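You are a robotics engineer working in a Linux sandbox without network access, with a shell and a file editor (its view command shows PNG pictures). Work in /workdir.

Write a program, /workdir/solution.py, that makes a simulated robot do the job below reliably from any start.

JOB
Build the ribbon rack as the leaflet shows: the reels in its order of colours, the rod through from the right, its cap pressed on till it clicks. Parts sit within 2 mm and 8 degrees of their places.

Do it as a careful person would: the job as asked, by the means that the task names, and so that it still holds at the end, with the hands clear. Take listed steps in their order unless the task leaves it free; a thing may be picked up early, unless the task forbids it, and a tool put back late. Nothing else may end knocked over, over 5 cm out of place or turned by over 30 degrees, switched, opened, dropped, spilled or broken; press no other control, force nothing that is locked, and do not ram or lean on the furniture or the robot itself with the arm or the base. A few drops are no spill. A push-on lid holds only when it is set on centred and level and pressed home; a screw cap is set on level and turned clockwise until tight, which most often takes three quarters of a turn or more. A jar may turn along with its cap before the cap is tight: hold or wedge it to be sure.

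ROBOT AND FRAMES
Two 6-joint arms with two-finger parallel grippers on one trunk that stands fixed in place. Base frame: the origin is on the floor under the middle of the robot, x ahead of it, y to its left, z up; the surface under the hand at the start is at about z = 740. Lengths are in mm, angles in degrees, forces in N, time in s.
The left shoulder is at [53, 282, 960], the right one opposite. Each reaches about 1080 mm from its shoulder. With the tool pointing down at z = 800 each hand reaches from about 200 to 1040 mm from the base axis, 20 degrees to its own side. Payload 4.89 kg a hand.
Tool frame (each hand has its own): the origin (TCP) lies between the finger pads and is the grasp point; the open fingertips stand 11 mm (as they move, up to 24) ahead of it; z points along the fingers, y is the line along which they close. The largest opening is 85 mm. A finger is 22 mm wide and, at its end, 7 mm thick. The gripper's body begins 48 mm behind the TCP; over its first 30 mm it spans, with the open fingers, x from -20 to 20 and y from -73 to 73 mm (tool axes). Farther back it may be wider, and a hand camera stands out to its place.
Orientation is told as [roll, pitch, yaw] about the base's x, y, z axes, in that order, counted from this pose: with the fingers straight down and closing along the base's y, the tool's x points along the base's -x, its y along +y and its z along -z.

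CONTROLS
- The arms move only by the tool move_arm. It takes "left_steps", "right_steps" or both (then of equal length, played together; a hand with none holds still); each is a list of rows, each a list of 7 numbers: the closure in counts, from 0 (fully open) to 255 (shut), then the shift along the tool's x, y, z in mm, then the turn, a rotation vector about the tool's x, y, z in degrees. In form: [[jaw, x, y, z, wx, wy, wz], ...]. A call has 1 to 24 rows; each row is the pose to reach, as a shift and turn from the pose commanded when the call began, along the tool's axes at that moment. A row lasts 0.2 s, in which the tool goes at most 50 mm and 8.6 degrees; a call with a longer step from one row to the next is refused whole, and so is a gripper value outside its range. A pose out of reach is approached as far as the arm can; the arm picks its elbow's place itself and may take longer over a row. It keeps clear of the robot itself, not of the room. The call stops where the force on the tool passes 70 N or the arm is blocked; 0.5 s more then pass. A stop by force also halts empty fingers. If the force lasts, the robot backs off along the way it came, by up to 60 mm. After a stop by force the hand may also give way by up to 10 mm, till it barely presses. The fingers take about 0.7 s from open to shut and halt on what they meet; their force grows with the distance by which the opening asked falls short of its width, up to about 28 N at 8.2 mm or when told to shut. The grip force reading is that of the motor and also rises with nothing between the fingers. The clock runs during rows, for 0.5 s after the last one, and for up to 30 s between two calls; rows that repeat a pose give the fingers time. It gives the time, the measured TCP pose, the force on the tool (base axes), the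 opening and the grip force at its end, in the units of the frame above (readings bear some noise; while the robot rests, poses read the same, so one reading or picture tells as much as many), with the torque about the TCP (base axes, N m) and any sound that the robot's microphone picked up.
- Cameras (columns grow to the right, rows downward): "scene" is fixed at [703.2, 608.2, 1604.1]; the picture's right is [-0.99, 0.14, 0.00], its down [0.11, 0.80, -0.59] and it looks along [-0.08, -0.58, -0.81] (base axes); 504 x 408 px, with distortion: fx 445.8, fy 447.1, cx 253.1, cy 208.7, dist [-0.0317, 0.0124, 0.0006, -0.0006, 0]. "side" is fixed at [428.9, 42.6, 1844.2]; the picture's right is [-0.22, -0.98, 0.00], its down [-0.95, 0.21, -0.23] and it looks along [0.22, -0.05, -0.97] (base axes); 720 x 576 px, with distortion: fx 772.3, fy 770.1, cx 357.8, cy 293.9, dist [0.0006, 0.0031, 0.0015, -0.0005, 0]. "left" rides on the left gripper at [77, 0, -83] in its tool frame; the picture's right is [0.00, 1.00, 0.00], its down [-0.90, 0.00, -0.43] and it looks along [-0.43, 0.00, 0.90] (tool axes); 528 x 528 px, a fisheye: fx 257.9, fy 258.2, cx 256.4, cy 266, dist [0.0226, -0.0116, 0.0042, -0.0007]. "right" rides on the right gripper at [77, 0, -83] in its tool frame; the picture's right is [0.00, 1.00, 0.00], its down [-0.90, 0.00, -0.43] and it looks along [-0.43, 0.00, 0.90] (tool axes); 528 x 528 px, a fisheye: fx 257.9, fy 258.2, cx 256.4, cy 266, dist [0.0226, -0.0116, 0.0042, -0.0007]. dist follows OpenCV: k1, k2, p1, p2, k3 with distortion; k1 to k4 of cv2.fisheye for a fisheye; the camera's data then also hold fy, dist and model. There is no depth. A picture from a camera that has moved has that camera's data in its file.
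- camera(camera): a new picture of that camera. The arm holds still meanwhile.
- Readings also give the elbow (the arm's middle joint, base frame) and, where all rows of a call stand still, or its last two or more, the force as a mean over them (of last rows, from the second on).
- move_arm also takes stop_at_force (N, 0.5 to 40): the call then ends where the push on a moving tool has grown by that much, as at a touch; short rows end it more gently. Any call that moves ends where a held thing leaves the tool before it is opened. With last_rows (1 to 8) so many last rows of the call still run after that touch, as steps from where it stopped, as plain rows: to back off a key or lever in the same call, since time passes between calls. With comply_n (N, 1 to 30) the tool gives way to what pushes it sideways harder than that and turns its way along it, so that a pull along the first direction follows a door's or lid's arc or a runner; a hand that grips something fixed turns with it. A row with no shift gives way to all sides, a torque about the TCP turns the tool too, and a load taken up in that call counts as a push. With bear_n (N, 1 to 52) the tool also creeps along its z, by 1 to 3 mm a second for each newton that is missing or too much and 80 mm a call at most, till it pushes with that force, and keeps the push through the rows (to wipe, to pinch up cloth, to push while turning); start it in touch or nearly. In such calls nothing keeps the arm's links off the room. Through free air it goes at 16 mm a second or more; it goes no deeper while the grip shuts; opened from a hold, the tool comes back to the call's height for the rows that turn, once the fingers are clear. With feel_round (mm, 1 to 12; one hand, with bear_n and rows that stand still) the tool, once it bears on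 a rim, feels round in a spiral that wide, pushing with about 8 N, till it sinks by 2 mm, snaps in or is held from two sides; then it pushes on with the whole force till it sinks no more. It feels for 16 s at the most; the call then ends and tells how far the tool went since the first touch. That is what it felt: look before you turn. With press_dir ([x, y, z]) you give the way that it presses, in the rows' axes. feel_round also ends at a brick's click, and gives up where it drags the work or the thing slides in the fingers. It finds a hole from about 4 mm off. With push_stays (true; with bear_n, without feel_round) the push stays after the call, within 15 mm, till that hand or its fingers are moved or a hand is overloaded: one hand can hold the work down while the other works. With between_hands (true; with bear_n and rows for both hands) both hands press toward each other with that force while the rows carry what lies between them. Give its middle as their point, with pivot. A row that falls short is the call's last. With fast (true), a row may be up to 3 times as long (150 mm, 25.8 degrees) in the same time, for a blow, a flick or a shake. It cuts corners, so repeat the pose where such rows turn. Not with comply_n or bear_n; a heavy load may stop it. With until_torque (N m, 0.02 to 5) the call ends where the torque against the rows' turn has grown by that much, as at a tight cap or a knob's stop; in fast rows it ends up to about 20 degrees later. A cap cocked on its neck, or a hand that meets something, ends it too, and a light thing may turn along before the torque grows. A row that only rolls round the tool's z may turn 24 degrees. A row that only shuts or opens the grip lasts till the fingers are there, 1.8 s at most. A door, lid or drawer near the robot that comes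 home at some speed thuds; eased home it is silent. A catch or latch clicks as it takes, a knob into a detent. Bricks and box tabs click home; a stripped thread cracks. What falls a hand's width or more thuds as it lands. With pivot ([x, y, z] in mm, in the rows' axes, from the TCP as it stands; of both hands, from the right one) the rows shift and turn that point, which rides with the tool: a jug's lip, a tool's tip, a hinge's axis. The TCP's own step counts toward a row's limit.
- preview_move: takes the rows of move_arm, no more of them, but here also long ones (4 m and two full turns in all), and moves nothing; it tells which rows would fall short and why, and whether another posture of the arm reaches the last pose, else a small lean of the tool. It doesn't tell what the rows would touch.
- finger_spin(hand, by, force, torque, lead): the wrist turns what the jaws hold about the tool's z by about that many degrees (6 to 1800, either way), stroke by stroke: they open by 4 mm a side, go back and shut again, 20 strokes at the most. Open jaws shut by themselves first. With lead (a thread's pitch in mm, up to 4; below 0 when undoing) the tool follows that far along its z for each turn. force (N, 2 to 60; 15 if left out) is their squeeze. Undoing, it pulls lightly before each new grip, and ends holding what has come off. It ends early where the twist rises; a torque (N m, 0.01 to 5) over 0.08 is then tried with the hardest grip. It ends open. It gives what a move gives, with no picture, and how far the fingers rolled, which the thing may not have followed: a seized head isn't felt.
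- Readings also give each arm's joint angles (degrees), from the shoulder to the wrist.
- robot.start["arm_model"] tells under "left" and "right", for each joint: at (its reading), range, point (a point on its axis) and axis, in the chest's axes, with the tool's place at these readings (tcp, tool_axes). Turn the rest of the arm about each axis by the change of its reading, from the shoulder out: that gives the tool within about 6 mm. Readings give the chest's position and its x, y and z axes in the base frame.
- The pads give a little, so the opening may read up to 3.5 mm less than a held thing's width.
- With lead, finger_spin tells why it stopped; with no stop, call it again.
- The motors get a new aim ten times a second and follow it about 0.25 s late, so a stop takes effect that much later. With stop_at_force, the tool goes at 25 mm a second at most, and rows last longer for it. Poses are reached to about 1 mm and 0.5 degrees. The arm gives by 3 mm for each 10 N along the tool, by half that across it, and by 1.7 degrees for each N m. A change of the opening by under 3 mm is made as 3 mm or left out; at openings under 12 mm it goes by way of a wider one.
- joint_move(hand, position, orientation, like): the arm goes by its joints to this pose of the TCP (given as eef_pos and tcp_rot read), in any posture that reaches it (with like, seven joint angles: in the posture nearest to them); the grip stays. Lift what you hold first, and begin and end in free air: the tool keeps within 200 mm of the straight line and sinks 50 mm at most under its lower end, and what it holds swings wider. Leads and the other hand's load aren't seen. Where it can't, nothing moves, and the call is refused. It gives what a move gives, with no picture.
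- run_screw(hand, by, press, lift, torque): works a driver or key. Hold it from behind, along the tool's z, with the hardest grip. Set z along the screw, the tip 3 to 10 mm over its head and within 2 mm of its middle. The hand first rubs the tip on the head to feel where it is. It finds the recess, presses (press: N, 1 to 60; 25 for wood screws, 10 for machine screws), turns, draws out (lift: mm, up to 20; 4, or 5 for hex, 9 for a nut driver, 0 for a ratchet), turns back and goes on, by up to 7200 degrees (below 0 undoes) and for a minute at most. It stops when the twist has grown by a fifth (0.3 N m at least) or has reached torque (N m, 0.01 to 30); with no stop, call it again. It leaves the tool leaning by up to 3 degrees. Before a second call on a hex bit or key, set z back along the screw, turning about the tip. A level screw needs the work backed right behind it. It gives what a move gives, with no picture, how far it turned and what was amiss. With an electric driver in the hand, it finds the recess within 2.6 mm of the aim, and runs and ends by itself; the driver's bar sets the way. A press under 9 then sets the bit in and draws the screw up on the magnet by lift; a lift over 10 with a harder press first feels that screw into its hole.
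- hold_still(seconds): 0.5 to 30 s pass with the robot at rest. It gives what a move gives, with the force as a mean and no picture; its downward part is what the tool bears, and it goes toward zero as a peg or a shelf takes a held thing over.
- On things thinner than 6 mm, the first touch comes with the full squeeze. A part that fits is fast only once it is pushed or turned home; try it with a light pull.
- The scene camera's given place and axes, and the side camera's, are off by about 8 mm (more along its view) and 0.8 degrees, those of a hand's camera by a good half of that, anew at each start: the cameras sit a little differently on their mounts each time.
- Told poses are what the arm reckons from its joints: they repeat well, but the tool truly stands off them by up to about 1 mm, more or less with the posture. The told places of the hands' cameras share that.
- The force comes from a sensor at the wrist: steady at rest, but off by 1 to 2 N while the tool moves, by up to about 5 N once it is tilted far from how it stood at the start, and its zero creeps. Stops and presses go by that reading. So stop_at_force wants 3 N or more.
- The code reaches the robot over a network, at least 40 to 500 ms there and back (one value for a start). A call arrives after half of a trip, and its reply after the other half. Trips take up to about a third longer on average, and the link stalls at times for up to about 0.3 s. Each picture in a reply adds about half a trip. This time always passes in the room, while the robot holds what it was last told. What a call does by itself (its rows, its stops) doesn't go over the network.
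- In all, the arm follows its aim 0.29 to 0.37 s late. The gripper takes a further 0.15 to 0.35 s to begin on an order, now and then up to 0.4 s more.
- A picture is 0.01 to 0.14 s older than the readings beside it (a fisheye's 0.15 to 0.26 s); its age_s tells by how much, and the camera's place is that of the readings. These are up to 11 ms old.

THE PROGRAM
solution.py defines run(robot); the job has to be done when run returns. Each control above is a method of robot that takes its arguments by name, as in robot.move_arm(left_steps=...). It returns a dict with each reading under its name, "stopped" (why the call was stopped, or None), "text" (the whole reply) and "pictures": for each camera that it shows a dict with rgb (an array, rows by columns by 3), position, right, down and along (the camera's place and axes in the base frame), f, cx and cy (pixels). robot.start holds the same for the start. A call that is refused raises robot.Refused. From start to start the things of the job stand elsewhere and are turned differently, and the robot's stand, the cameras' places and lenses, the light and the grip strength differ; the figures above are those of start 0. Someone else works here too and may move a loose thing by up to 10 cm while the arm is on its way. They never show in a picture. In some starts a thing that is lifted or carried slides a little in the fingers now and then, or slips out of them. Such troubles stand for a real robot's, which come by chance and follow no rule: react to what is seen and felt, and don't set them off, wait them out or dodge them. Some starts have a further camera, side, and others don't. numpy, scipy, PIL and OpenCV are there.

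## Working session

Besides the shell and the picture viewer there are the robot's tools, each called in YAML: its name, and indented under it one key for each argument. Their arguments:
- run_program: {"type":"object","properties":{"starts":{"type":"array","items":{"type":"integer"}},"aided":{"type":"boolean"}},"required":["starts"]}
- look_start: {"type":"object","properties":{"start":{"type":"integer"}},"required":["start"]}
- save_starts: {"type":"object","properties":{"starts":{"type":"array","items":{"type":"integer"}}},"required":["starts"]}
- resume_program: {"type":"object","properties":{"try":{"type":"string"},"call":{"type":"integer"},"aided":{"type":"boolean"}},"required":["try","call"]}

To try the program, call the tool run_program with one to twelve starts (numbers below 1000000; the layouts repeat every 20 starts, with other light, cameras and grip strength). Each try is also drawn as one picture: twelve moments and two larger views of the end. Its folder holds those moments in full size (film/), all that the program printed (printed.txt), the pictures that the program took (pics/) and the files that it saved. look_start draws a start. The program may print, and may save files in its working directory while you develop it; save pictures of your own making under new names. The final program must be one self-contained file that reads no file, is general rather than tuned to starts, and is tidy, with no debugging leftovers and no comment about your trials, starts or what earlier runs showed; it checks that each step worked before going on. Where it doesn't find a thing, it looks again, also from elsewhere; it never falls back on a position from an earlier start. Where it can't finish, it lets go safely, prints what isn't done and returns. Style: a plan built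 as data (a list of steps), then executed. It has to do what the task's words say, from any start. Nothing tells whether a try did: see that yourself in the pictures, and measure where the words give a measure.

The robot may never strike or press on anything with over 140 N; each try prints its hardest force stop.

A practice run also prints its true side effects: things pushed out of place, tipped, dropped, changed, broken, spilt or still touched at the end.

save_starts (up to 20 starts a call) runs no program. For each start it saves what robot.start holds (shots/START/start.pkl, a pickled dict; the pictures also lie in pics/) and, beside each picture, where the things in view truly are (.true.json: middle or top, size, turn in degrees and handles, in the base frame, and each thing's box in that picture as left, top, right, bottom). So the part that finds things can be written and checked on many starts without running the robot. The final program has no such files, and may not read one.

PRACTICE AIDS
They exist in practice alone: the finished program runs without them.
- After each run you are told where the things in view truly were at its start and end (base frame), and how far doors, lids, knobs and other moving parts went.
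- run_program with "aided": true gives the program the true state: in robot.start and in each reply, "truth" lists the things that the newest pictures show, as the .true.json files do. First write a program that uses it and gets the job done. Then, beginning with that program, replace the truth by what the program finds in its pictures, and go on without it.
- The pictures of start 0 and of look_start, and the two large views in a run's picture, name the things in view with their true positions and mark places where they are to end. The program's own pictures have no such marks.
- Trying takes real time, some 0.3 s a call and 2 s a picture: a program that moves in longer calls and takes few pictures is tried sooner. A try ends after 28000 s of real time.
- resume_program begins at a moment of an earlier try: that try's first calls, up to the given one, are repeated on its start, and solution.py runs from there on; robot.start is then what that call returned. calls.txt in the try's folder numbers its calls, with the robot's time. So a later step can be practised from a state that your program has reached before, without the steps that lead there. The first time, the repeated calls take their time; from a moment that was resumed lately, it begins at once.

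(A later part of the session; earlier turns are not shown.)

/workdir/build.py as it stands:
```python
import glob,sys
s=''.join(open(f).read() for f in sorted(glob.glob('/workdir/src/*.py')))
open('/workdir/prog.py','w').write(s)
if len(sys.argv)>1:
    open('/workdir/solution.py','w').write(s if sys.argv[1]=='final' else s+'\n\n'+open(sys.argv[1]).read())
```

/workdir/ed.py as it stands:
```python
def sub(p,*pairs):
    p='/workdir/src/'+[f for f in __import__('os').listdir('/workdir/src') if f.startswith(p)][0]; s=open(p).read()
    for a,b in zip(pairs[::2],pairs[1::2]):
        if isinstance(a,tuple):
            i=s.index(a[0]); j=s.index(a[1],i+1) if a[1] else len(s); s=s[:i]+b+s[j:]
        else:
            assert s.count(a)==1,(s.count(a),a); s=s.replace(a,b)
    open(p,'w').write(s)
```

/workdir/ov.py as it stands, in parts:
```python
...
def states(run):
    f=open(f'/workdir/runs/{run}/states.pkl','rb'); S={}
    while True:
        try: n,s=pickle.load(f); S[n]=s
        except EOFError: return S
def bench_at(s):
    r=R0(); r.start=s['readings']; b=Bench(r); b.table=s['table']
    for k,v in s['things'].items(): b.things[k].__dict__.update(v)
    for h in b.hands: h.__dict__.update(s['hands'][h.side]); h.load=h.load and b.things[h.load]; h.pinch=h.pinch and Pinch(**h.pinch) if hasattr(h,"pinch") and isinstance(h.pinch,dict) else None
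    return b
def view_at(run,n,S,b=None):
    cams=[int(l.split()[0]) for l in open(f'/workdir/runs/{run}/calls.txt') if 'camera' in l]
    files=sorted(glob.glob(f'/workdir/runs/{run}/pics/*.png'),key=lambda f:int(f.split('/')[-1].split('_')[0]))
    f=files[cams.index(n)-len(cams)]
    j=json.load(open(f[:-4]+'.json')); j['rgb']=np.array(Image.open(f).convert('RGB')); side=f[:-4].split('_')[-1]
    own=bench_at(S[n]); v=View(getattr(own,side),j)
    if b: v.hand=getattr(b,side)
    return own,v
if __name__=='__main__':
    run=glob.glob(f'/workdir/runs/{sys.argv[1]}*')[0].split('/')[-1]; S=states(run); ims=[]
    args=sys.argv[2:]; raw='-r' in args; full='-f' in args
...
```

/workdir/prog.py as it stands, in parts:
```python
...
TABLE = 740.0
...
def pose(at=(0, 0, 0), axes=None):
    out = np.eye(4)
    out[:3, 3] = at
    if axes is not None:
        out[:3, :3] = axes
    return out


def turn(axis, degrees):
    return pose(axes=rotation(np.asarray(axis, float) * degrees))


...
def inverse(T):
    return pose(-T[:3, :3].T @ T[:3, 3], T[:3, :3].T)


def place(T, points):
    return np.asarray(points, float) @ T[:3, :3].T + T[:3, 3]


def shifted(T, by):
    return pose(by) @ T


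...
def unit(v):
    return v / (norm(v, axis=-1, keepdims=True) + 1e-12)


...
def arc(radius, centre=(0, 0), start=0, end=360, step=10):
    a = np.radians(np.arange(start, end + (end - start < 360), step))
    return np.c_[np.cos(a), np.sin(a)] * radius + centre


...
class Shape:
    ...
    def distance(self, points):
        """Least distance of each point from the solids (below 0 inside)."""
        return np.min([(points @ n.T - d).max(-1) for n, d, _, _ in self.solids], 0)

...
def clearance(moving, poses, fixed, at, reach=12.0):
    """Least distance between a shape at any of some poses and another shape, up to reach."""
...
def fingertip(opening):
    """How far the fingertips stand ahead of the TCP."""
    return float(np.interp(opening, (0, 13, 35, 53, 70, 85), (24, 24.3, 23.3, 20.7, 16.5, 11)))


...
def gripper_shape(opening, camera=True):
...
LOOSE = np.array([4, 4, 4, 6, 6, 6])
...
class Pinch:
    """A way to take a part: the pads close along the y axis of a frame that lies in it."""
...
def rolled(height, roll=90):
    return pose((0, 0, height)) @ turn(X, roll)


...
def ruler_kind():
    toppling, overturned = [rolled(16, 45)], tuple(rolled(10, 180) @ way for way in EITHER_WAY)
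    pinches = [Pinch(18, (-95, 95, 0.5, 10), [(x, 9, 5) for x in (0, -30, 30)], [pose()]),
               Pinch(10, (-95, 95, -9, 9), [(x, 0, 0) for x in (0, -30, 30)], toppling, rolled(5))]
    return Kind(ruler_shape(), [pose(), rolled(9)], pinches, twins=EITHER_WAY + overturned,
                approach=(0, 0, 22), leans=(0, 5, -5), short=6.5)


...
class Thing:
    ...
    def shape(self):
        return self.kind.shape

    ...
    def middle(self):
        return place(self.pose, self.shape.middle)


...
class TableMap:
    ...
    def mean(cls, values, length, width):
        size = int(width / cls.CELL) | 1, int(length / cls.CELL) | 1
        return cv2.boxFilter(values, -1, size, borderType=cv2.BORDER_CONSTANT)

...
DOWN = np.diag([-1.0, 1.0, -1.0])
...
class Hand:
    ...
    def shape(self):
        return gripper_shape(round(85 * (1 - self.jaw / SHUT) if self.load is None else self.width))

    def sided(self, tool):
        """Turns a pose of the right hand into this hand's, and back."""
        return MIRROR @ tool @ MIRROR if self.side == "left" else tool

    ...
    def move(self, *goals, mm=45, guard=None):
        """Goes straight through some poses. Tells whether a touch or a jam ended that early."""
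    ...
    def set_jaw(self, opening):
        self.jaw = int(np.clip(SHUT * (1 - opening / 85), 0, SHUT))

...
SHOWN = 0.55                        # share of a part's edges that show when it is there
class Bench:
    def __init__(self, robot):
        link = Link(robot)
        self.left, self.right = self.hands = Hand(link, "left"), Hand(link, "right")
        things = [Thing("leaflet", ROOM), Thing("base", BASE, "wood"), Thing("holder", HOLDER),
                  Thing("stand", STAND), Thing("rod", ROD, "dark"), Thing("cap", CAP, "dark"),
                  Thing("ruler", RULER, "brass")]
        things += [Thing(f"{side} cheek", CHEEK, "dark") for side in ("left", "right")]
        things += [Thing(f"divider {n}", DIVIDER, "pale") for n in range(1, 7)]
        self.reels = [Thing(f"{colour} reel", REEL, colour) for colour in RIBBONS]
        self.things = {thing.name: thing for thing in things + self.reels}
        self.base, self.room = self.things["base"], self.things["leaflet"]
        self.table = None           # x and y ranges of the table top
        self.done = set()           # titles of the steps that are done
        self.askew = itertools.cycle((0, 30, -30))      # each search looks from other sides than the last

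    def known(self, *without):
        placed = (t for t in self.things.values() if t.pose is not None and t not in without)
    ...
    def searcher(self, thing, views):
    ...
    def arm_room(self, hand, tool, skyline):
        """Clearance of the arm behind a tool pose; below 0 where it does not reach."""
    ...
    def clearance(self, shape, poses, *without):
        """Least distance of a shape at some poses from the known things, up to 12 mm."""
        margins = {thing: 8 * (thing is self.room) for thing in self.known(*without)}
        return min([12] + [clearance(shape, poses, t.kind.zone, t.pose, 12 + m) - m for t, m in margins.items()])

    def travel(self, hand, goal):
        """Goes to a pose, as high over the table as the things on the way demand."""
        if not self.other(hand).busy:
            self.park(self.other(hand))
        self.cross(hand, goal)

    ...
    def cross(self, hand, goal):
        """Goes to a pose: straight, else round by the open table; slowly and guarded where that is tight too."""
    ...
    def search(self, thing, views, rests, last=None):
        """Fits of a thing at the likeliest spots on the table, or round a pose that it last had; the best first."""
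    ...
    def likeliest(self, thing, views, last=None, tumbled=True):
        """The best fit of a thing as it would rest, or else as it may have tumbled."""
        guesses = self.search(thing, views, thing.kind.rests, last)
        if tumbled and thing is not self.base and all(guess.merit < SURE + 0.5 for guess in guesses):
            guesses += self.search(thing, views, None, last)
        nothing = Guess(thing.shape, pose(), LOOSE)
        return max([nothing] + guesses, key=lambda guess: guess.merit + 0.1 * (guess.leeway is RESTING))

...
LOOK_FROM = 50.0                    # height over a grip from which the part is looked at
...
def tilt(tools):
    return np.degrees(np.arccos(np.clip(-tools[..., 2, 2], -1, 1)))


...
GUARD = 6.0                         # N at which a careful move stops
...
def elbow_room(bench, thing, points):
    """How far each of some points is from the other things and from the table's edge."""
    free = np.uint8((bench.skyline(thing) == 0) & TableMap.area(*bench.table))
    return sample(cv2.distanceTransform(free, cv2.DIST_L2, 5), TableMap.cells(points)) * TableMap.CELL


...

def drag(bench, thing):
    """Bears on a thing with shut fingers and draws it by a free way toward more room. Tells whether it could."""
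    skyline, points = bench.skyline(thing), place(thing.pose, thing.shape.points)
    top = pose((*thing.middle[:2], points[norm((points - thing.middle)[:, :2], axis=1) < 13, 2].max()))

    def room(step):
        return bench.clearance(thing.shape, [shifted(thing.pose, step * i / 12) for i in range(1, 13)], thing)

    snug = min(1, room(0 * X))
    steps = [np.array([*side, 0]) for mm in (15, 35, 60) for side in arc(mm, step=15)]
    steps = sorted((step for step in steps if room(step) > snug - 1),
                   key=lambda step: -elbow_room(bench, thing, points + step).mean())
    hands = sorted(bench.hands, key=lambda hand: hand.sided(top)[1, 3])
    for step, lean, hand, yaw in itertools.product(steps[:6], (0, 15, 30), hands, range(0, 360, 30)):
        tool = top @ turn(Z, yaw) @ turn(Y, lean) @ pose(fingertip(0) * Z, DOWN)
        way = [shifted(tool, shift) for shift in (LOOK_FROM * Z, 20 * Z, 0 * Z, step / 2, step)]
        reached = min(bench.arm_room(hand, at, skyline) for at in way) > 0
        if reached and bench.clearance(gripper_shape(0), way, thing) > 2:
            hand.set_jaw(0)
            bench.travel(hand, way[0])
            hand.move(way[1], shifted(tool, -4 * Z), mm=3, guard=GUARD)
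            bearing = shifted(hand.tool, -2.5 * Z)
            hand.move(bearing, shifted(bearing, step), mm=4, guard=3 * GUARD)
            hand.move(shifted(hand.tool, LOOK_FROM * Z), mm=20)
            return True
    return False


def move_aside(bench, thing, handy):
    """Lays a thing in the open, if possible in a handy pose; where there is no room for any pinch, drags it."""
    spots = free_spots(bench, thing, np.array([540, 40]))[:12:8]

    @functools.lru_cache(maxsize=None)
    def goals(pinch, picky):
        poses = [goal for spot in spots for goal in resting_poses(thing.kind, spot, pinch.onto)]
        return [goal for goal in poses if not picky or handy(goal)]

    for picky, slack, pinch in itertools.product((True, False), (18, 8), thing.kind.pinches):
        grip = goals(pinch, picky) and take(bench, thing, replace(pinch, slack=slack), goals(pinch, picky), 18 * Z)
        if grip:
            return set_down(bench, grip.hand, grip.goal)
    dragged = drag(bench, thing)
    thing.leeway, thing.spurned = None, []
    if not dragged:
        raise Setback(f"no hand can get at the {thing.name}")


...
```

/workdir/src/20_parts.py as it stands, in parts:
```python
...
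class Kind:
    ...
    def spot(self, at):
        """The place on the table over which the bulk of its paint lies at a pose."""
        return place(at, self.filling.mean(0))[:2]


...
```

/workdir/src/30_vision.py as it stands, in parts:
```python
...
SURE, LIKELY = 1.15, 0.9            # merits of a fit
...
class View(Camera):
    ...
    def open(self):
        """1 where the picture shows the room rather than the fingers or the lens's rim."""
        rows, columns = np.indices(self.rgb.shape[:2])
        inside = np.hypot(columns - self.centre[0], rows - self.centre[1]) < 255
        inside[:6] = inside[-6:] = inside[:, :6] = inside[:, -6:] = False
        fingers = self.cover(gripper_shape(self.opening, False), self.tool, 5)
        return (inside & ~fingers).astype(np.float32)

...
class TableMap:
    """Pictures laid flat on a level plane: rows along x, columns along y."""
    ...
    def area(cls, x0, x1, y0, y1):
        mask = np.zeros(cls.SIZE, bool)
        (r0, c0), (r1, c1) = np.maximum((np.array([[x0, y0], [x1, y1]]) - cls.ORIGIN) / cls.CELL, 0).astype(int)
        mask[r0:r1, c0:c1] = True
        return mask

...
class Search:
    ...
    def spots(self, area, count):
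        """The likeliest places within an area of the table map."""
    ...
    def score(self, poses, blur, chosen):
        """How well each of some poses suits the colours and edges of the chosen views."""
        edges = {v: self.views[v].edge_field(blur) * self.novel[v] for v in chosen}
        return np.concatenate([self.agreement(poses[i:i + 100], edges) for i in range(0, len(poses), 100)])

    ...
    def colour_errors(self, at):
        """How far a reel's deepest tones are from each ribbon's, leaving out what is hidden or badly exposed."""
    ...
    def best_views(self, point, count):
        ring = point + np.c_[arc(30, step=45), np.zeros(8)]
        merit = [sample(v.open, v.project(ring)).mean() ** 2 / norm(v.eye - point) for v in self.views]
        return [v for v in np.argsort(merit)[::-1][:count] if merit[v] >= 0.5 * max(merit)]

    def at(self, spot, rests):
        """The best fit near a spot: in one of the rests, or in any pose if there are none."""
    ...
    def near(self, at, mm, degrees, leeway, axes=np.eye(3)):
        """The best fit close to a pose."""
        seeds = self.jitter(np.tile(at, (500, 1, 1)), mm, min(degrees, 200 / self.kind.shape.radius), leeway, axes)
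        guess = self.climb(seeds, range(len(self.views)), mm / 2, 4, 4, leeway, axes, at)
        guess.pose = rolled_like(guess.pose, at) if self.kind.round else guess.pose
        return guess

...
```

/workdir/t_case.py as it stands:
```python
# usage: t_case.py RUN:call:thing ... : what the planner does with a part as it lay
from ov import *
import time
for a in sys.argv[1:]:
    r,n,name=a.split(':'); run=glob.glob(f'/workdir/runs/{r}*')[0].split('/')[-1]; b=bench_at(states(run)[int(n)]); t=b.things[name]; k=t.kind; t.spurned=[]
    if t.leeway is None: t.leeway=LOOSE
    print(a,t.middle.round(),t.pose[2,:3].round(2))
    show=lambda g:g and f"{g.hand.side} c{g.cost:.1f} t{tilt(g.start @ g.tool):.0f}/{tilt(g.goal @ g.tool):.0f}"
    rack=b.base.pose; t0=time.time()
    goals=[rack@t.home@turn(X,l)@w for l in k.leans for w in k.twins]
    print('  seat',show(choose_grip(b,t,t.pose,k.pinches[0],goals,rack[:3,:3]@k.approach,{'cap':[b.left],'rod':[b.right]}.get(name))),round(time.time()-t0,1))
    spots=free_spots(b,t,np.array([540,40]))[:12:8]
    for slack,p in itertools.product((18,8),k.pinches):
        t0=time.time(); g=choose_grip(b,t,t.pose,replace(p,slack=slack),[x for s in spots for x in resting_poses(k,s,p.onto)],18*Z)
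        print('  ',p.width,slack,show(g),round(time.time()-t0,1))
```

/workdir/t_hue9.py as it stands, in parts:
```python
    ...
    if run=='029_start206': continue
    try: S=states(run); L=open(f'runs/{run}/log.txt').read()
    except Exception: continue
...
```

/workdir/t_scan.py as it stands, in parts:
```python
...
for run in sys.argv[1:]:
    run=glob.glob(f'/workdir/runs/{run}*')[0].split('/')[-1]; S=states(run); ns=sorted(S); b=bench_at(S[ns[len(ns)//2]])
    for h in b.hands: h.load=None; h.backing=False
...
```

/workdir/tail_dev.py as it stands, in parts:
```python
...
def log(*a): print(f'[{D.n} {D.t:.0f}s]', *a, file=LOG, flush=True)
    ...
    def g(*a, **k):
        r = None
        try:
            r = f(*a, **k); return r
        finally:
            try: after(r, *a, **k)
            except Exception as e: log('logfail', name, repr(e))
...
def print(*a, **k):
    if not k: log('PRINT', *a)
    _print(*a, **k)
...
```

```bash
cd /workdir && export OMP_NUM_THREADS=1 OPENBLAS_NUM_THREADS=1 && python3 - <<'E'
from ed import sub
sub('20','''               Pinch(10, (-95, 95, -9, 9), [(x, 0, 0) for x in (0, -30, 30)], toppling, rolled(5))]
''','''               Pinch(18, (-100, 100, 0.5, 10), [(x, 9, 6) for x in (-65, 65, -90, 90)], [pose()]),
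               Pinch(10, (-100, 100, -9, 9), [(x, 0, 0) for x in (0, -40, 40, -85, 85)], toppling, rolled(5))]
''')
sub('50','''        self.askew = itertools.cycle((0, 30, -30))      # each search looks from other sides than the last
''','''        self.askew = itertools.cycle((0, 30, -30))      # each search looks from other sides than the last
        self.chance = np.random.default_rng(0)
''')
sub('70',('def drag(bench, thing):','def move_aside('),'''def free_steps(bench, thing):
    """The level shifts by which a thing can slide toward more room, the most promising few."""
    points = place(thing.pose, thing.shape.points)

    def room(step):
        return bench.clearance(thing.shape, [shifted(thing.pose, step * i / 12) for i in range(1, 13)], thing)

    snug = min(1, room(0 * X))
    steps = [np.array([*side, 0]) for mm in (15, 35, 60) for side in arc(mm, step=15)]
    steps = [step for step in steps if room(step) > snug - 1]
    return sorted(steps, key=lambda step: -elbow_room(bench, thing, points + step).mean())[:8]


def touches(thing, step):
    """Where a fingertip can shift a thing by a step: low behind it, or bearing on its top."""
    points, ahead = place(thing.pose, thing.shape.points), unit(step)
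    in_line = points[np.abs((points - thing.middle) @ np.cross(Z, ahead)) < 12]
    behind = thing.middle + (((in_line - thing.middle) @ ahead).min() - 17) * ahead
    yield np.r_[behind[:2], max(points[:, 2].min(), TABLE) + 1.5], step + 6 * ahead, False
    length = np.diag(thing.shape.high - thing.shape.low)
    for share in (0, -0.38, 0.38):
        over = place(thing.pose, thing.shape.middle + share * max(length, key=norm))[:2]
        yield np.r_[over, points[norm(points[:, :2] - over, axis=1) < 13, 2].max(initial=TABLE)], step, True


def drag(bench, thing):
    """Slides a thing toward more room with shut fingers, each time in another way. Tells whether it could."""
    skyline, fingers = bench.skyline(thing), gripper_shape(0)
    options = [touch for step in free_steps(bench, thing) for touch in touches(thing, step)]
    options.sort(key=lambda touch: bench.chance.random() + 0.5 * touch[2])
    hands = sorted(bench.hands, key=lambda hand: hand.sided(thing.pose)[1, 3])
    for (tip, step, bearing), lean, yaw in itertools.product(options, (0, 15, 30), range(0, 360, 30)):
        tool = pose(tip) @ turn(Z, yaw) @ turn(Y, lean) @ pose(fingertip(0) * Z, DOWN)
        tool = shifted(tool, (tip[2] - place(tool, fingers.corners)[:, 2].min()) * Z)
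        way = [shifted(tool, shift) for shift in (LOOK_FROM * Z, 20 * Z, 0 * Z, step / 2, step)]
        if bench.clearance(fingers, way, thing) < 1.2 or bench.clearance(fingers, way[:2 if bearing else 3]) < 1.2:
            continue
        for hand in (hand for hand in hands if min(bench.arm_room(hand, at, skyline) for at in way) > 0):
            hand.set_jaw(0)
            bench.travel(hand, way[0])
            hand.move(way[1], shifted(tool, -8 * bearing * Z), mm=3, guard=GUARD)
            start = shifted(hand.tool, -2.5 * bearing * Z)
            hand.move(start, shifted(start, step), mm=4, guard=3 * GUARD)
            hand.move(shifted(hand.tool, LOOK_FROM * Z), mm=20)
            return True
    return False


''')
E
python3 build.py; cat > t_drag.py <<'E'
from ov import *
import prog
for a in sys.argv[1:]:
    r,n,name=a.split(':'); run=glob.glob(f'/workdir/runs/{r}*')[0].split('/')[-1]; b=bench_at(states(run)[int(n)]); t=b.things[name]; t.leeway=LOOSE; print(a,t.middle.round())
    moves=[]
    b.travel=lambda h,g: moves.append((h.side,g)) 
    Hand.move=lambda h,*g,**k: moves.append((h.side,g[-1]))
    for i in range(5):
        moves.clear(); t0=time.time(); ok=drag(b,t)
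        if ok: print('  ',moves[0][0],'tilt',round(tilt(moves[0][1])),'tip',place(moves[1][1],24*Z).round(),'step',(moves[2][1][:3,3]-getattr(b,moves[0][0]).tool[:3,3]).round(),round(time.time()-t0,1))
        else: print('   none',round(time.time()-t0,1)); break
E
python3 t_drag.py "038_start144:87:right cheek" 038_start143:501:ruler; python3 t_case.py 038_start143:501:ruler; grep -l "no hand can" runs/0*/log.txt | tr '\n' ' '
```

```text
038_start144:87:right cheek [970. 177. 764.]
   left tilt 15 tip [940. 175. 783.] step [-42.  42.  -2.] 0.8
   left tilt 15 tip [940. 175. 783.] step [-52.  30.  -2.] 1.3
   left tilt 30 tip [970. 177. 786.] step [-16.  58.  -2.] 1.3
   left tilt 30 tip [970. 177. 786.] step [-18.  30.  -2.] 1.3
   left tilt 15 tip [940. 175. 783.] step [-25.  25.  -2.] 1.4
038_start143:501:ruler [537.  87. 769.]
   left tilt 0 tip [537. 204. 762.] step [  0. -21.   0.] 0.6
   left tilt 0 tip [510. 190. 762.] step [  5. -20.   0.] 0.6
   left tilt 15 tip [537. 204. 765.] step [  0. -66.   0.] 0.7
   left tilt 0 tip [513.  -5. 762.] step [ 5. 20.  0.] 0.6
   left tilt 0 tip [537. 204. 762.] step [  0. -41.   0.] 0.6
038_start143:501:ruler [537.  87. 769.] [-0.   -0.52  0.85]
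  seat None 2.4
   18 18 None 2.4
   18 18 left c3.1 t32/8 1.1
   10 18 right c8.6 t59/45 1.4
   18 8 None 2.4
   18 8 left c3.1 t32/8 1.2
   10 8 right c8.6 t59/45 1.3
runs/018_start105/log.txt runs/018_start107/log.txt runs/018_start110/log.txt runs/018_start111/log.txt runs/019_start112/log.txt runs/019_start118/log.txt runs/025_start124/log.txt runs/038_start143/log.txt 
```

```bash
cd /workdir && export OMP_NUM_THREADS=1 OPENBLAS_NUM_THREADS=1 && python3 - <<'E'
from ed import sub
sub('70','''        for hand in (hand for hand in hands if min(bench.arm_room(hand, at, skyline) for at in way) > 0):
''','''        hand = next((hand for hand in hands if min(bench.arm_room(hand, at, skyline) for at in way) > 0), None)
        if hand:
''')
E
python3 build.py tail_dev.py; echo '{"144":{"resume":{"try":"038_start144","call":87},"until":"right cheek"},"143":{"resume":{"try":"038_start143","call":501}}}' > cfg.json
```

```text
(no output)
```

resume_program:
  try: "038_start144"
  call: 87

```text
start 144: the program ran to its end; ended at 321 s after 23 calls; force stops 0; side effects: none; picture: runs/039_start144/film.png
truly, at the start (base frame, mm): rack base middle [718.0, -89.0, 758.0], turned -86.0 degrees; end cheek middle [775.0, 187.0, 784.0], turned -85.0 degrees; divider middle [682.0, 225.0, 778.0], turned -85.0 degrees; divider middle [686.0, 180.0, 778.0], turned -85.0 degrees; divider middle [693.0, 88.0, 778.0], turned -85.0 degrees; divider middle [772.0, 233.0, 778.0], turned -85.0 degrees; divider middle [779.0, 141.0, 778.0], turned -85.0 degrees; divider middle [783.0, 95.0, 778.0], turned -85.0 degrees; end cheek middle [690.0, 134.0, 784.0], turned -85.0 degrees; ribbon reel middle [697.0, -414.0, 751.0], turned -122.0 degrees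; ribbon reel middle [790.0, -292.0, 751.0], turned -176.0 degrees; ribbon reel middle [548.0, -501.0, 751.0], turned 49.0 degrees; ribbon reel middle [602.0, -161.0, 751.0], turned 84.0 degrees; ribbon reel middle [742.0, -539.0, 751.0], turned -16.0 degrees; ribbon reel middle [880.0, -397.0, 751.0], turned 35.0 degrees; ribbon reel middle [600.0, -358.0, 751.0], turned 142.0 degrees
truly, at the end (base frame, mm): rack base middle [718.0, -89.0, 758.0], turned -86.0 degrees; end cheek middle [739.0, -201.0, 787.0], turned 94.0 degrees; divider middle [682.0, 225.0, 778.0], turned -85.0 degrees; divider middle [686.0, 180.0, 778.0], turned -85.0 degrees; divider middle [693.0, 88.0, 778.0], turned -85.0 degrees; divider middle [772.0, 233.0, 778.0], turned -85.0 degrees; divider middle [779.0, 141.0, 778.0], turned -85.0 degrees; divider middle [783.0, 95.0, 778.0], turned -85.0 degrees; end cheek middle [723.0, 25.0, 787.0], turned -86.0 degrees; ribbon reel middle [697.0, -414.0, 751.0], turned -122.0 degrees; ribbon reel middle [790.0, -292.0, 751.0], turned -176.0 degrees; ribbon reel middle [548.0, -501.0, 751.0], turned 49.0 degrees; ribbon reel middle [602.0, -161.0, 751.0], turned 84.0 degrees; ribbon reel middle [742.0, -539.0, 751.0], turned -16.0 degrees; ribbon reel middle [880.0, -397.0, 751.0], turned 35.0 degrees; ribbon reel middle [600.0, -358.0, 751.0], turned 142.0 degrees
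the rack is built
```

resume_program:
  try: "038_start143"
  call: 501

```text
start 143: the program ran to its end; ended at 1468 s after 85 calls; force stops 0; side effects: none; picture: runs/040_start143/film.png
truly, at the start (base frame, mm): rack base middle [603.0, -2.0, 758.0], turned 171.0 degrees; end cheek middle [737.0, 374.0, 784.0], turned -67.0 degrees; divider middle [636.0, 381.0, 778.0], turned -67.0 degrees; divider middle [654.0, 339.0, 778.0], turned -67.0 degrees; divider middle [690.0, 254.0, 778.0], turned -67.0 degrees; divider middle [719.0, 417.0, 778.0], turned -67.0 degrees; divider middle [755.0, 332.0, 778.0], turned -67.0 degrees; divider middle [773.0, 290.0, 778.0], turned -67.0 degrees; end cheek middle [672.0, 297.0, 784.0], turned -67.0 degrees; ribbon reel middle [651.0, -305.0, 751.0], turned 172.0 degrees; ribbon reel middle [707.0, -148.0, 751.0], turned -35.0 degrees; ribbon reel middle [587.0, -394.0, 751.0], turned 107.0 degrees; ribbon reel middle [540.0, -192.0, 751.0], turned 31.0 degrees; ribbon reel middle [740.0, -453.0, 751.0], turned -114.0 degrees; ribbon reel middle [780.0, -310.0, 751.0], turned -139.0 degrees; ribbon reel middle [410.0, -352.0, 751.0], turned 78.0 degrees
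truly, at the end (base frame, mm): rack base middle [565.0, 12.0, 758.0], turned -90.0 degrees; end cheek middle [577.0, -101.0, 787.0], turned -90.0 degrees; divider middle [577.0, -35.0, 781.0], turned -90.0 degrees; divider middle [577.0, -4.0, 781.0], turned -90.0 degrees; divider middle [578.0, 92.0, 781.0], turned -90.0 degrees; divider middle [577.0, -67.0, 781.0], turned -90.0 degrees; divider middle [578.0, 28.0, 781.0], turned -90.0 degrees; divider middle [577.0, 60.0, 781.0], turned -90.0 degrees; end cheek middle [578.0, 125.0, 787.0], turned -90.0 degrees; ribbon reel middle [578.0, 107.0, 790.0], turned 0.0 degrees; ribbon reel middle [578.0, 75.0, 790.0], turned 0.0 degrees; ribbon reel middle [578.0, 44.0, 789.0], turned 180.0 degrees; ribbon reel middle [578.0, 13.0, 790.0], turned 180.0 degrees; ribbon reel middle [577.0, -19.0, 790.0], turned 180.0 degrees; ribbon reel middle [577.0, -52.0, 790.0], turned 180.0 degrees; ribbon reel middle [577.0, -83.0, 790.0], turned 180.0 degrees
the rack is built
```

```bash
cd /workdir && grep "PRINT\|search\|find" runs/038_start142/log.txt | sed -n '/right cheek has left/,/find right cheek True/p' | cut -c1-135 | sed 's/search right cheek//' | awk 'NR<=10 || NR>=23'; grep "PRINT\|find\|in_rack divider [25]\|STEP" runs/038_start140/log.txt | sed -n '/divider 6 has left/,/nowhere/p' | cut -c1-120 | head -24
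```

```text
[60 152s] PRINT right cheek: the right cheek has left the left hand
[64 161s]    1 views rests 0.71[675. 120. 748.] 0.64[703. 124. 843.] 0.60[ 674. -110.  748.]
[66 167s]    2 views rests 1.04[677. 117. 750.] 0.60[ 674. -110.  748.] 0.39[693. 120. 834.]
[66 167s]    2 views free 0.60[ 674. -110.  748.] -1.05[730. 209. 808.] -1.55[697. 104. 738.]
[69 183s]    3 views rests 0.99[677. 118. 749.] 0.60[ 674. -110.  748.] -0.11[713. 130. 837.]
[69 183s]    3 views free 0.81[729. 209. 754.] 0.60[ 674. -110.  748.] -1.73[698. 105. 741.]
[88 236s]    11 views rests 0.80[ 674. -110.  748.] -0.18[728. 218. 740.] -0.64[678. 130. 745.]
[88 236s]    11 views free 0.80[ 674. -110.  748.] 0.16[730. 201. 811.] -1.43[702. 106. 744.]
[91 252s]    1 views rests 0.89[ 675. -110.  748.] -0.73[ 676. -110.  743.] -0.98[ 678. -110.  740.]
[93 258s]    2 views rests 0.79[ 675. -110.  748.] -0.42[717. -97. 745.] -1.70[ 672. -108.  739.]
[130 385s]    1 views rests 0.94[ 675. -110.  748.] 0.70[ 670. -113.  752.] -0.97[ 672. -110.  740.]
[132 391s]    2 views rests 0.94[ 675. -109.  748.] -0.43[716. -99. 745.] -1.33[ 672. -108.  742.]
[132 391s]    2 views free 0.94[ 675. -109.  748.] -13.48[ 675. -110.  765.] -13.85[ 671. -104.  687.]
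[135 403s]    3 views rests 0.90[ 675. -109.  748.] -0.40[715. -99. 745.] -1.63[ 674. -105.  737.]
[135 403s]    3 views free 0.90[ 675. -109.  748.] -3.54[ 675. -110.  806.] -16.14[ 664. -112.  687.]
[135 403s]   find right cheek False 
[135 403s] PRINT right cheek: the right cheek is nowhere to be seen
[141 423s]    1 views rests 0.65[696. 125. 841.] 0.62[ 674. -111.  748.] 0.01[728. 217. 740.]
[143 430s]    2 views rests 0.62[ 674. -111.  748.] 0.44[698. 129. 831.] -0.21[729. 216. 740.]
[143 430s]    2 views free 1.01[727. 214. 753.] 0.62[ 674. -111.  748.] -4.79[671.  76. 726.]
[146 446s]    3 views rests 0.97[675. 116. 749.] 0.62[ 674. -111.  748.] 0.20[700. 134. 845.]
[146 446s]    3 views free 1.04[729. 214. 754.] 0.62[ 674. -111.  748.] -0.93[700. 106. 755.]
[164 496s]    11 views rests 0.82[ 675. -109.  748.] 0.37[ 973. -151.  764.] 0.28[1025. -180.  744.]
[164 496s]    11 views free 1.38[729. 210. 755.] 0.82[ 675. -109.  748.] 0.48[ 958. -159.  781.]
[164 496s]   find right cheek True 
[172 451s] PRINT divider 6: the divider 6 has left the left hand
[182 488s]   find divider 6 True 
[182 488s] STEP divider 6 cpu 145
[201 538s] STEP the check before the reels cpu 148
[206 553s]   in_rack divider 2 2 q0.96 n101 [-1.6 -0.1 -0. ]
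[216 578s]   in_rack divider 5 2 q0.36 n37 [ 1.6 -0.1 -0.1]
[220 586s]   in_rack divider 5 2 q0.45 n37 [0.4 0.1 0.1]
[220 586s] PRINT the check before the reels: the divider 5 does not sit in its place
[224 593s]   in_rack divider 5 1 q0.41 n14 [-0.1 -0.  -0. ]
[226 600s]   in_rack divider 5 2 q0.35 n24 [ 1.3  0.  -0.1]
[226 600s]   in_rack divider 5 2 q0.35 n24 [ 1.3  0.  -0.1]
[229 617s]   in_rack divider 5 3 q0.36 n49 [ 1.4 -0.1 -0.1]
[229 617s]   in_rack divider 5 3 q0.36 n49 [ 1.4 -0.1 -0.1]
[246 668s]   in_rack divider 5 11 q0.30 n73 [ 1.5 -0.1 -0.1]
[246 668s]   in_rack divider 5 11 q0.30 n73 [ 1.5 -0.1 -0.1]
[249 687s]   in_rack divider 5 1 q0.56 n20 [ 1.5 -0.  -0. ]
[251 694s]   in_rack divider 5 2 q0.31 n22 [ 1.1  0.  -0.1]
[251 694s]   in_rack divider 5 2 q0.31 n22 [ 1.1  0.  -0.1]
[254 712s]   in_rack divider 5 3 q0.40 n57 [ 1.4 -0.1 -0. ]
[254 712s]   in_rack divider 5 3 q0.40 n57 [ 1.4 -0.1 -0. ]
[254 712s]   find divider 5 False 
[254 712s] PRINT divider 2: the divider 5 is nowhere to be seen
```

```bash
cd /workdir && export OMP_NUM_THREADS=1 OPENBLAS_NUM_THREADS=1; python3 mx.py "038_start140:214:divider 5" "038_start140:216:divider 5" "038_start140:249:divider 5" "038_start142:69:right cheek" -r -h110; grep "PRINT\|find divider 5 True\|grip divider 5\|STEP div" runs/038_start140/log.txt | sed -n '/STEP divider 5/,$p' | grep -v nowhere | cut -c1-100 | head -24; grep -B3 "find divider 5 True" runs/038_start140/log.txt | cut -c1-140 | head -12
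```

```text
[148 395s] STEP divider 5 cpu 118
[148 395s]   grip divider 5 w48+18 left c1.8 t4/4 s0
[166 431s] STEP divider 6 cpu 121
[172 451s] PRINT divider 6: the divider 6 has left the left hand
[182 488s] STEP divider 6 cpu 145
[220 586s] PRINT the check before the reels: the divider 5 does not sit in its place
[496 1721s]   find divider 5 True 
[496 1721s] STEP divider 2 cpu 634
[520 1790s] STEP divider 5 cpu 641
[520 1790s]   grip divider 5 w48+18 None
[520 1790s]   grip divider 5 w48+18 None
[520 1790s]   grip divider 5 w66+18 left c5.0 t40/26 s5
[522 1826s]   grip divider 5 w66+18 left c5.5 t50/26 s3
[524 1833s]   grip divider 5 w66+18 left c5.8 t48/26 s6
[526 1838s] PRINT divider 5: the divider 5 is not where it was
[533 1858s]   find divider 5 True 
[533 1858s] STEP divider 5 cpu 724
[533 1858s]   grip divider 5 w48+18 None
[533 1858s]   grip divider 5 w48+18 left c0.8 t16/11 s0
[541 1911s] PRINT divider 5: the divider 5 has left the left hand
[547 1928s]   find divider 5 True 
[547 1928s] STEP divider 5 cpu 778
[547 1928s]   grip divider 5 w48+18 None
[547 1928s]   grip divider 5 w48+18 left c0.8 t20/0 s0
[496 1721s]   search divider 5 3 views rests 0.96[724. -76. 748.] 0.94[708.  -4. 811.] 0.77[704. -12. 820.]
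[496 1721s]   in_rack divider 5 3 q0.36 n56 [-2.3 -0.3 -0. ]
[496 1721s]   search divider 5 3 views free 1.62[705.  19. 783.] 0.96[724. -76. 748.] 0.46[723. -75. 774.]
[496 1721s]   find divider 5 True 
--
[533 1858s]   search divider 5 2 views rests 0.90[668.  30. 743.] 0.90[724. -76. 748.] 0.89[668.  30. 743.]
[533 1858s]   in_rack divider 5 2 q0.30 n26 [-1.7 -0.  -0. ]
[533 1858s]   search divider 5 2 views free 1.88[670.  27. 764.] 1.83[670.  26. 765.] 1.83[670.  26. 765.]
[533 1858s]   find divider 5 True 
--
[547 1928s]   search divider 5 2 views rests 1.14[660.  42. 743.] 1.14[660.  42. 743.] 1.06[628.  45. 740.]
[547 1928s]   in_rack divider 5 2 q0.25 n12 [ 1.9 -0.  -0.1]
```

View /workdir/v/a.png

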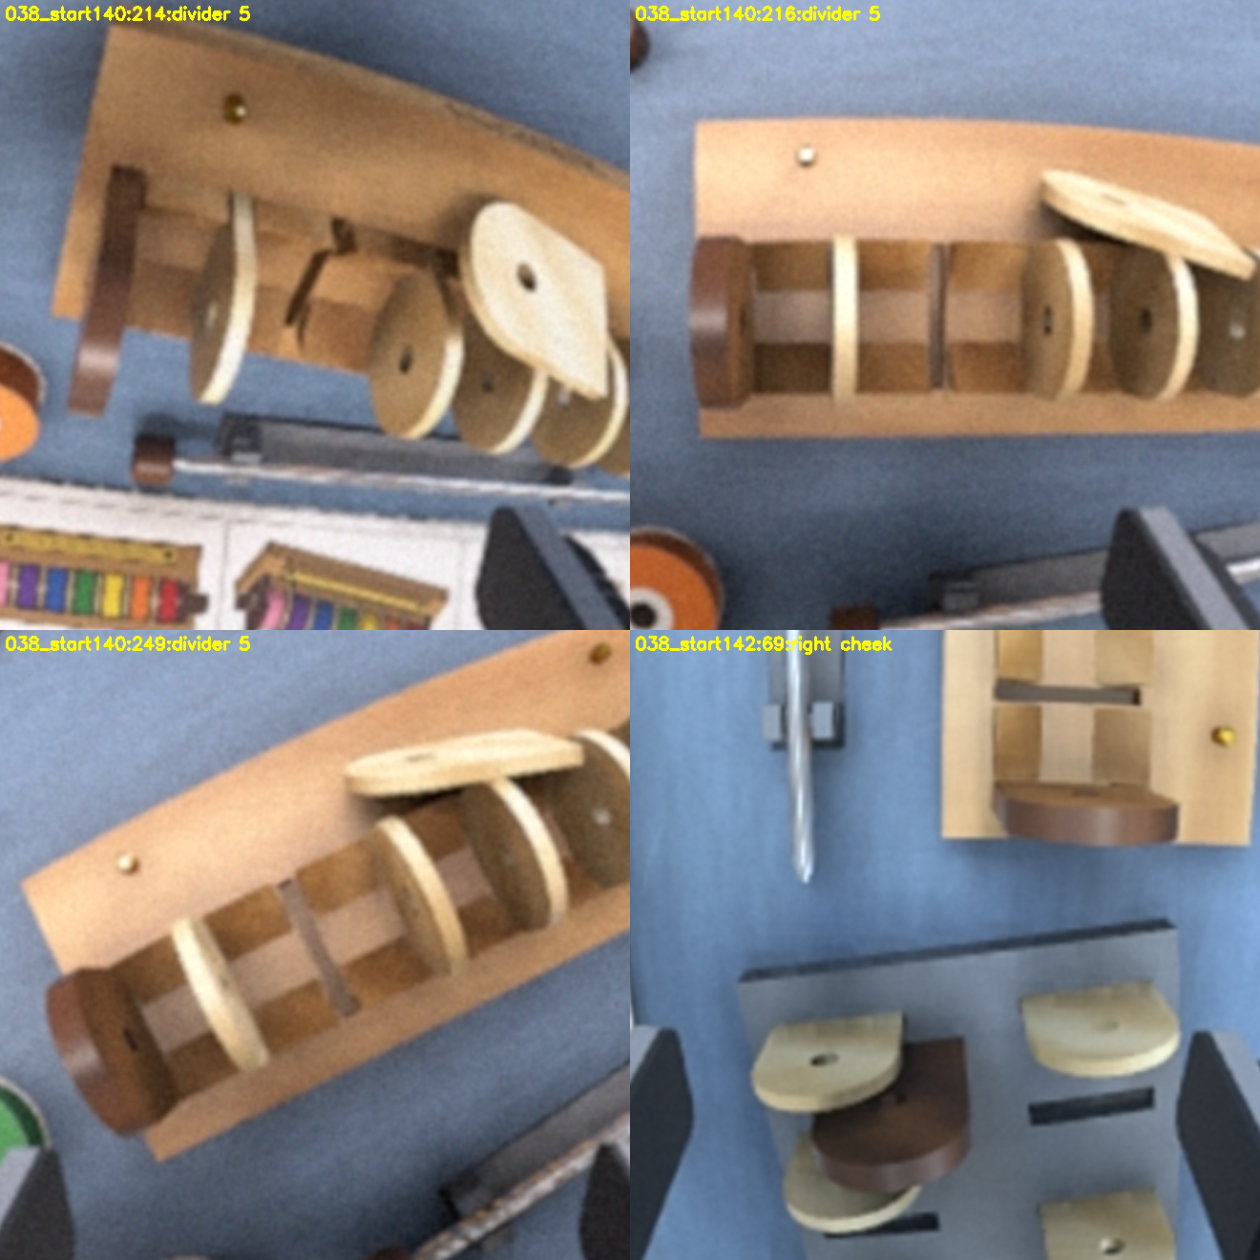

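```bash
cd /workdir && export OMP_NUM_THREADS=1 OPENBLAS_NUM_THREADS=1 && awk -F'[[ ]' '$2>=148 && $2<=201' runs/038_start140/log.txt | cut -c1-135 | grep -v "sight base" | head -44; python3 mx.py "038_start140:162:divider 5" "038_start140:166:divider 5" "038_start140:176:divider 5" -r -h130 2>&1 | tail -1;  awk '$1>=155 && $1<=183 && /camera/{printf "%s ",$1}' runs/038_start140/calls.txt
```

```text
[148 395s]   in_rack divider 4 1 q0.92 n54 [-0.1 -0.1  0.1]
[148 395s] STEP divider 5 cpu 118
[148 395s]   grip divider 5 w48+18 left c1.8 t4/4 s0
[150 401s]   sight divider 5 m1.52 q0.90 n63 moved[-0.7 -0.3  1.1] 0.2deg cpu0.1 
[152 405s]   sight divider 5 m1.62 q0.99 n67 moved[ 0.2 -0.1  0.5] 0.5deg cpu0.1 
[153 408s]   fingers left 0 -> 48.0
[155 412s]   held divider 5 m1.44 q0.99 n67 moved[-0.1  0.1 -0.1] 0.7deg cpu0.1  w 48.0
[157 414s]   held divider 5 m1.42 q0.97 n66 moved[-0.   0.1  0.2] 0.4deg cpu0.1  w 48.0
[159 419s]   ! stopped in row 10 (left hand): the force on the tool changed by as much as  [] ('left', array([724.4, -75.7, 811.7]), ar
[161 421s]   held divider 5 m1.46 q0.99 n67 moved[ 0.  -0.1 -0.1] 0.2deg cpu0.1  w 48.0
[164 429s]   fingers left 54 -> 53.8
[166 431s]   in_rack divider 5 1 q0.97 n58 [ 0.1 -0.3 -0.2]
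[166 431s] STEP divider 6 cpu 121
[166 431s]   grip divider 6 w48+18 left c2.0 t4/4 s0
[168 438s]   sight divider 6 m1.49 q0.87 n61 moved[-0.5 -0.5  1.2] 0.4deg cpu0.2 
[170 442s]   sight divider 6 m1.61 q0.99 n67 moved[ 0.  -0.   0.2] 0.5deg cpu0.1 
[171 445s]   fingers left 0 -> 48.0
[172 451s]   ! practice drop [] ('left', array([723.8, -93.7, 881.4]), array([ 0.3,  0.5, -0.2]))
[172 451s] PRINT divider 6: the divider 6 has left the left hand
[177 464s]   in_rack divider 6 1 q0.38 n13 [-2.2 -0.  -0. ]
[177 464s]   search divider 6 1 views rests 0.98[ 722. -107.  748.] 0.73[719. -85. 828.] 0.45[ 674. -125.  742.]
[179 472s]   in_rack divider 6 2 q0.36 n34 [ 1.6 -0.1 -0. ]
[179 472s]   search divider 6 2 views rests 1.08[720. -76. 749.] 0.96[ 722. -107.  748.] 0.49[724. -87. 827.]
[179 472s]   in_rack divider 6 2 q0.36 n34 [ 1.6 -0.1 -0. ]
[179 472s]   search divider 6 2 views free 0.96[ 722. -107.  748.] -0.60[696.   5. 767.] -0.65[680. -10. 747.]
[182 488s]   in_rack divider 6 3 q0.35 n44 [-1.   0.2 -0.1]
[182 488s]   search divider 6 3 views rests 1.20[722. -77. 749.] 0.95[ 722. -108.  748.] 0.30[724. -96. 830.]
[182 488s]   in_rack divider 6 3 q0.35 n44 [-1.   0.2 -0.1]
[182 488s]   search divider 6 3 views free 0.95[ 722. -108.  748.] -0.79[703. -11. 804.] -0.95[740. -76. 755.]
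[182 488s]   find divider 6 True 
[182 488s] STEP divider 6 cpu 145
[182 488s]   grip divider 6 w48+18 right c1.4 t4/4 s0
[185 509s]   sight divider 6 m0.94 q0.80 n35 moved[-0.1 -0.3 -0.1] 0.6deg cpu0.1 
[187 513s]   sight divider 6 m1.03 q0.90 n18 moved[-0.3  2.3 -0.9] 2.6deg cpu0.1 
[188 516s]   fingers right 0 -> 48.4
[190 519s]   held divider 6 m1.18 q0.86 n59 moved[-0.3 -1.6  1.2] 3.9deg cpu0.1  w 48.4
[192 521s]   held divider 6 m1.28 q0.91 n63 moved[ 0.  -0.3  0.3] 0.4deg cpu0.1  w 48.4
[194 526s]   ! stopped in row 11 (right hand): the force on the tool changed by as much as [] ('right', array([ 723.3, -108.4,  812.9])
[196 528s]   held divider 6 m1.21 q0.86 n59 moved[ 0.1  0.  -0.1] 0.4deg cpu0.1  w 48.4
[199 536s]   fingers right 54 -> 54.2
[201 538s]   in_rack divider 6 1 q0.88 n53 [ 0.1 -0.  -0.1]
[201 538s] STEP the check before the reels cpu 148
ValueError: 162 is not in list
155 157 161 166 168 170 177 179 182 
```

```bash
cd /workdir && export OMP_NUM_THREADS=1 OPENBLAS_NUM_THREADS=1 && cat > t_find.py <<'E'
# replays each three-sided look_round of a run: t_find.py RUN thing from to
from ov import *
import re
run=glob.glob(f'/workdir/runs/{sys.argv[1]}*')[0].split('/')[-1]; name=sys.argv[2]; S=states(run); L=open(f'runs/{run}/log.txt').read()
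cams=[int(l.split()[0]) for l in open(f'runs/{run}/calls.txt') if 'camera' in l]; out=[]
for n in [int(x) for x in re.findall(rf'\[(\d+) \d+s\]   search {name} 3 views free',L)]:
    if not int(sys.argv[3])<=n<=int(sys.argv[4]): continue
    own=cams[cams.index(n)-2:cams.index(n)+1]; b=bench_at(S[own[1]]); t=b.things[name]
    V=[view_at(run,c,S,b)[1] for c in own]; t0=time.process_time(); g=b.likeliest(t,V,t.pose)
    out.append(f'{n}: {g.merit:.2f}{g.pose[:3,3].round()}')
print(run,name,*out,sep='  ')
E
(python3 t_find.py 038_start140 "divider 6" 170 190;python3 t_find.py 038_start140 "divider 5" 220 500) & python3 t_find.py 038_start142 "right cheek" 60 170; wait
python3 - <<'E'
from ed import sub
sub('30','''    def spots(self, area, count):
        """The likeliest places within an area of the table map."""''','''    def spots(self, area, count, raised):
        """The likeliest places within an area of the table map, for a thing that lies so far above the top."""''',
'height = min(place(rest, filling)[:, 2].mean() for rest in self.kind.rests)','height = raised + min(place(rest, filling)[:, 2].mean() for rest in self.kind.rests)')
sub('50','search.spots(area, 16 if thing.paint is None else 6 if rests else 3)','search.spots(area, 16 if thing.paint is None else 6 if rests else 5, 0 if rests else 25)',
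'guess.merit, guess.leeway = SURE + guess.quality - SHOWN, LOOSE','guess.merit, guess.leeway = SURE + (guess.quality - SHOWN) * (1 if guess.quality > SHOWN else 3), LOOSE',
'''        errors = search.colour_errors(guess.pose) if''','''        inside = place(guess.pose, thing.kind.filling)
        shared = max([0] + [np.mean(t.kind.bulk.distance(place(inverse(t.pose), inside)) < 0.5) for t in others])
        errors = search.colour_errors(guess.pose) if''',
'''        return outside / 10 + max(0, sunk - 2) / 4 + max(0, overlap - 3) / 4 + colour''',
'''        return outside / 10 + max(0, sunk - 2) / 4 + max(0, overlap - 3) / 4 + 4 * max(0, shared - 0.25) + colour''')
E
python3 build.py; echo AFTER
(python3 t_find.py 038_start140 "divider 6" 170 190;python3 t_find.py 038_start140 "divider 5" 220 500) & python3 t_find.py 038_start142 "right cheek" 60 170; wait
```

```text
038_start140  divider 6  182: 1.20[723. -77. 749.]
038_start142  right cheek  69: 0.94[676. 117. 748.]  96: 1.25[707. 179. 805.]  107: 1.02[675. 116. 747.]  135: 0.91[ 675. -109.  748.]  146: 1.04[729. 214. 754.]
038_start140  divider 5  229: 0.95[724. -77. 748.]  254: 1.00[724. -77. 748.]  264: 0.92[724. -77. 748.]  289: 1.18[ 721. -108.  749.]  298: 1.11[ 721. -108.  748.]  323: 1.13[ 723. -108.  749.]  332: 1.10[724. -77. 748.]  357: 0.93[724. -77. 748.]  367: 0.89[724. -76. 748.]  392: 0.89[724. -76. 748.]  402: 1.03[724. -77. 748.]  427: 1.06[ 721. -108.  749.]  436: 1.14[ 722. -108.  748.]  461: 0.98[724. -77. 748.]  471: 0.94[724. -76. 748.]  496: 0.96[724. -76. 748.]
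AFTER
038_start140  divider 6  182: 0.55[ 722. -108.  748.]
038_start142  right cheek  69: 0.00[0. 0. 0.]  96: 0.76[726. 175. 786.]  107: 0.06[705. 138. 840.]  135: 0.79[752. 125. 768.]  146: 1.39[729. 210. 755.]
038_start140  divider 5  229: 1.53[705.  19. 783.]  254: 1.17[687. -20. 768.]  264: 0.50[724. -74. 748.]  289: 0.53[722. -75. 750.]  298: 0.73[769.  31. 763.]  323: 0.75[724. -77. 748.]  332: 1.01[724. -77. 748.]  357: 0.50[724. -77. 748.]  367: 0.51[762. -80. 777.]  392: 0.46[723. -75. 748.]  402: 0.78[724. -77. 748.]  427: 0.75[714.  27. 760.]  436: 0.84[692. -10. 793.]  461: 0.64[724. -77. 748.]  471: 1.53[705.  19. 783.]  496: 0.62[ 720. -106.  773.]
```

```bash
cd /workdir && export OMP_NUM_THREADS=1 OPENBLAS_NUM_THREADS=1 && cat > t_find2.py <<'E'
from ov import *
import re
def sets(run,name,lo,hi):
    run=glob.glob(f'/workdir/runs/{run}*')[0].split('/')[-1]; S=states(run); L=open(f'runs/{run}/log.txt').read()
    cams=[int(l.split()[0]) for l in open(f'runs/{run}/calls.txt') if 'camera' in l]
    for n in [int(x) for x in re.findall(rf'\[(\d+) \d+s\]   search {name} 3 views free',L)]:
        if lo<=n<=hi:
            own=cams[cams.index(n)-2:cams.index(n)+1]; b=bench_at(S[own[1]]); t=b.things[name]
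            yield n,b,t,[view_at(run,c,S,b)[1] for c in own],S
if __name__=='__main__':
  for run,name,lo,hi,when in (('038_start140','divider 5',220,340,496),('038_start142','right cheek',60,170,164)):
    for n,b,t,V,S in sets(run,name,lo,hi):
        true=bench_at(S[when]).things[name].pose; s=b.searcher(t,V); area=TableMap.area(*b.table)&TableMap.area(*np.repeat(t.kind.spot(t.pose),2)+(-150,150,-150,150))
        ts=t.kind.spot(true); d=[norm(p-ts) for p in s.spots(area,5,25)]; ch=s.best_views(np.r_[ts,TABLE+20],3)
        g=s.near(true,2,2,LOOSE); t0=time.process_time(); hits=[s.at(ts+np.array([8,-8]),None) for _ in range(3)]
        print(n,'spots',np.round(d),f'true m{g.merit:.2f} s3 {s.score(true[None],3,ch)[0]:.2f} s1 {s.score(true[None],1,ch)[0]:.2f}','at',[f'{h.merit:.2f}' for h in hits],f'{(time.process_time()-t0)/3:.1f}s',place(true,t.shape.middle)[2].round())
E
python3 t_find2.py
```

```text
229 spots [44. 77. 53. 97.  7.] true m1.53 s3 0.57 s1 0.59 at ['1.23', '1.08', '1.53'] 1.1s 783.0
254 spots [44. 77. 79. 35. 51.] true m1.54 s3 0.57 s1 0.60 at ['1.40', '1.53', '1.44'] 1.1s 783.0
264 spots [44. 53. 77. 97.  7.] true m1.53 s3 0.58 s1 0.60 at ['1.08', '1.17', '1.10'] 1.1s 783.0
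289 spots [44. 51. 77. 95.  7.] true m1.52 s3 0.58 s1 0.58 at ['1.06', '1.02', '1.08'] 1.1s 783.0
298 spots [44. 51. 95. 77.  7.] true m1.53 s3 0.59 s1 0.59 at ['1.00', '1.02', '1.52'] 1.1s 783.0
323 spots [44. 51. 77. 95.  7.] true m1.50 s3 0.55 s1 0.58 at ['1.01', '0.99', '1.49'] 1.1s 783.0
332 spots [44. 77. 79.  7. 51.] true m1.53 s3 0.57 s1 0.60 at ['1.47', '1.47', '1.46'] 1.1s 783.0
69 spots [ 16. 119.] true m1.29 s3 0.38 s1 0.47 at ['0.76', '1.30', '1.29'] 1.3s 794.0
96 spots [ 77.  26. 114.] true m0.77 s3 0.19 s1 0.21 at ['0.90', '1.02', '0.70'] 0.4s 794.0
107 spots [ 16. 121.] true m1.22 s3 0.33 s1 0.42 at ['1.24', '0.77', '0.84'] 1.3s 794.0
135 spots [98.] true m0.00 s3 0.00 s1 0.00 at ['0.18', '0.47', '0.26'] 1.2s 794.0
146 spots [ 16. 121.] true m1.38 s3 0.40 s1 0.49 at ['1.39', '1.38', '1.39'] 1.3s 794.0
```

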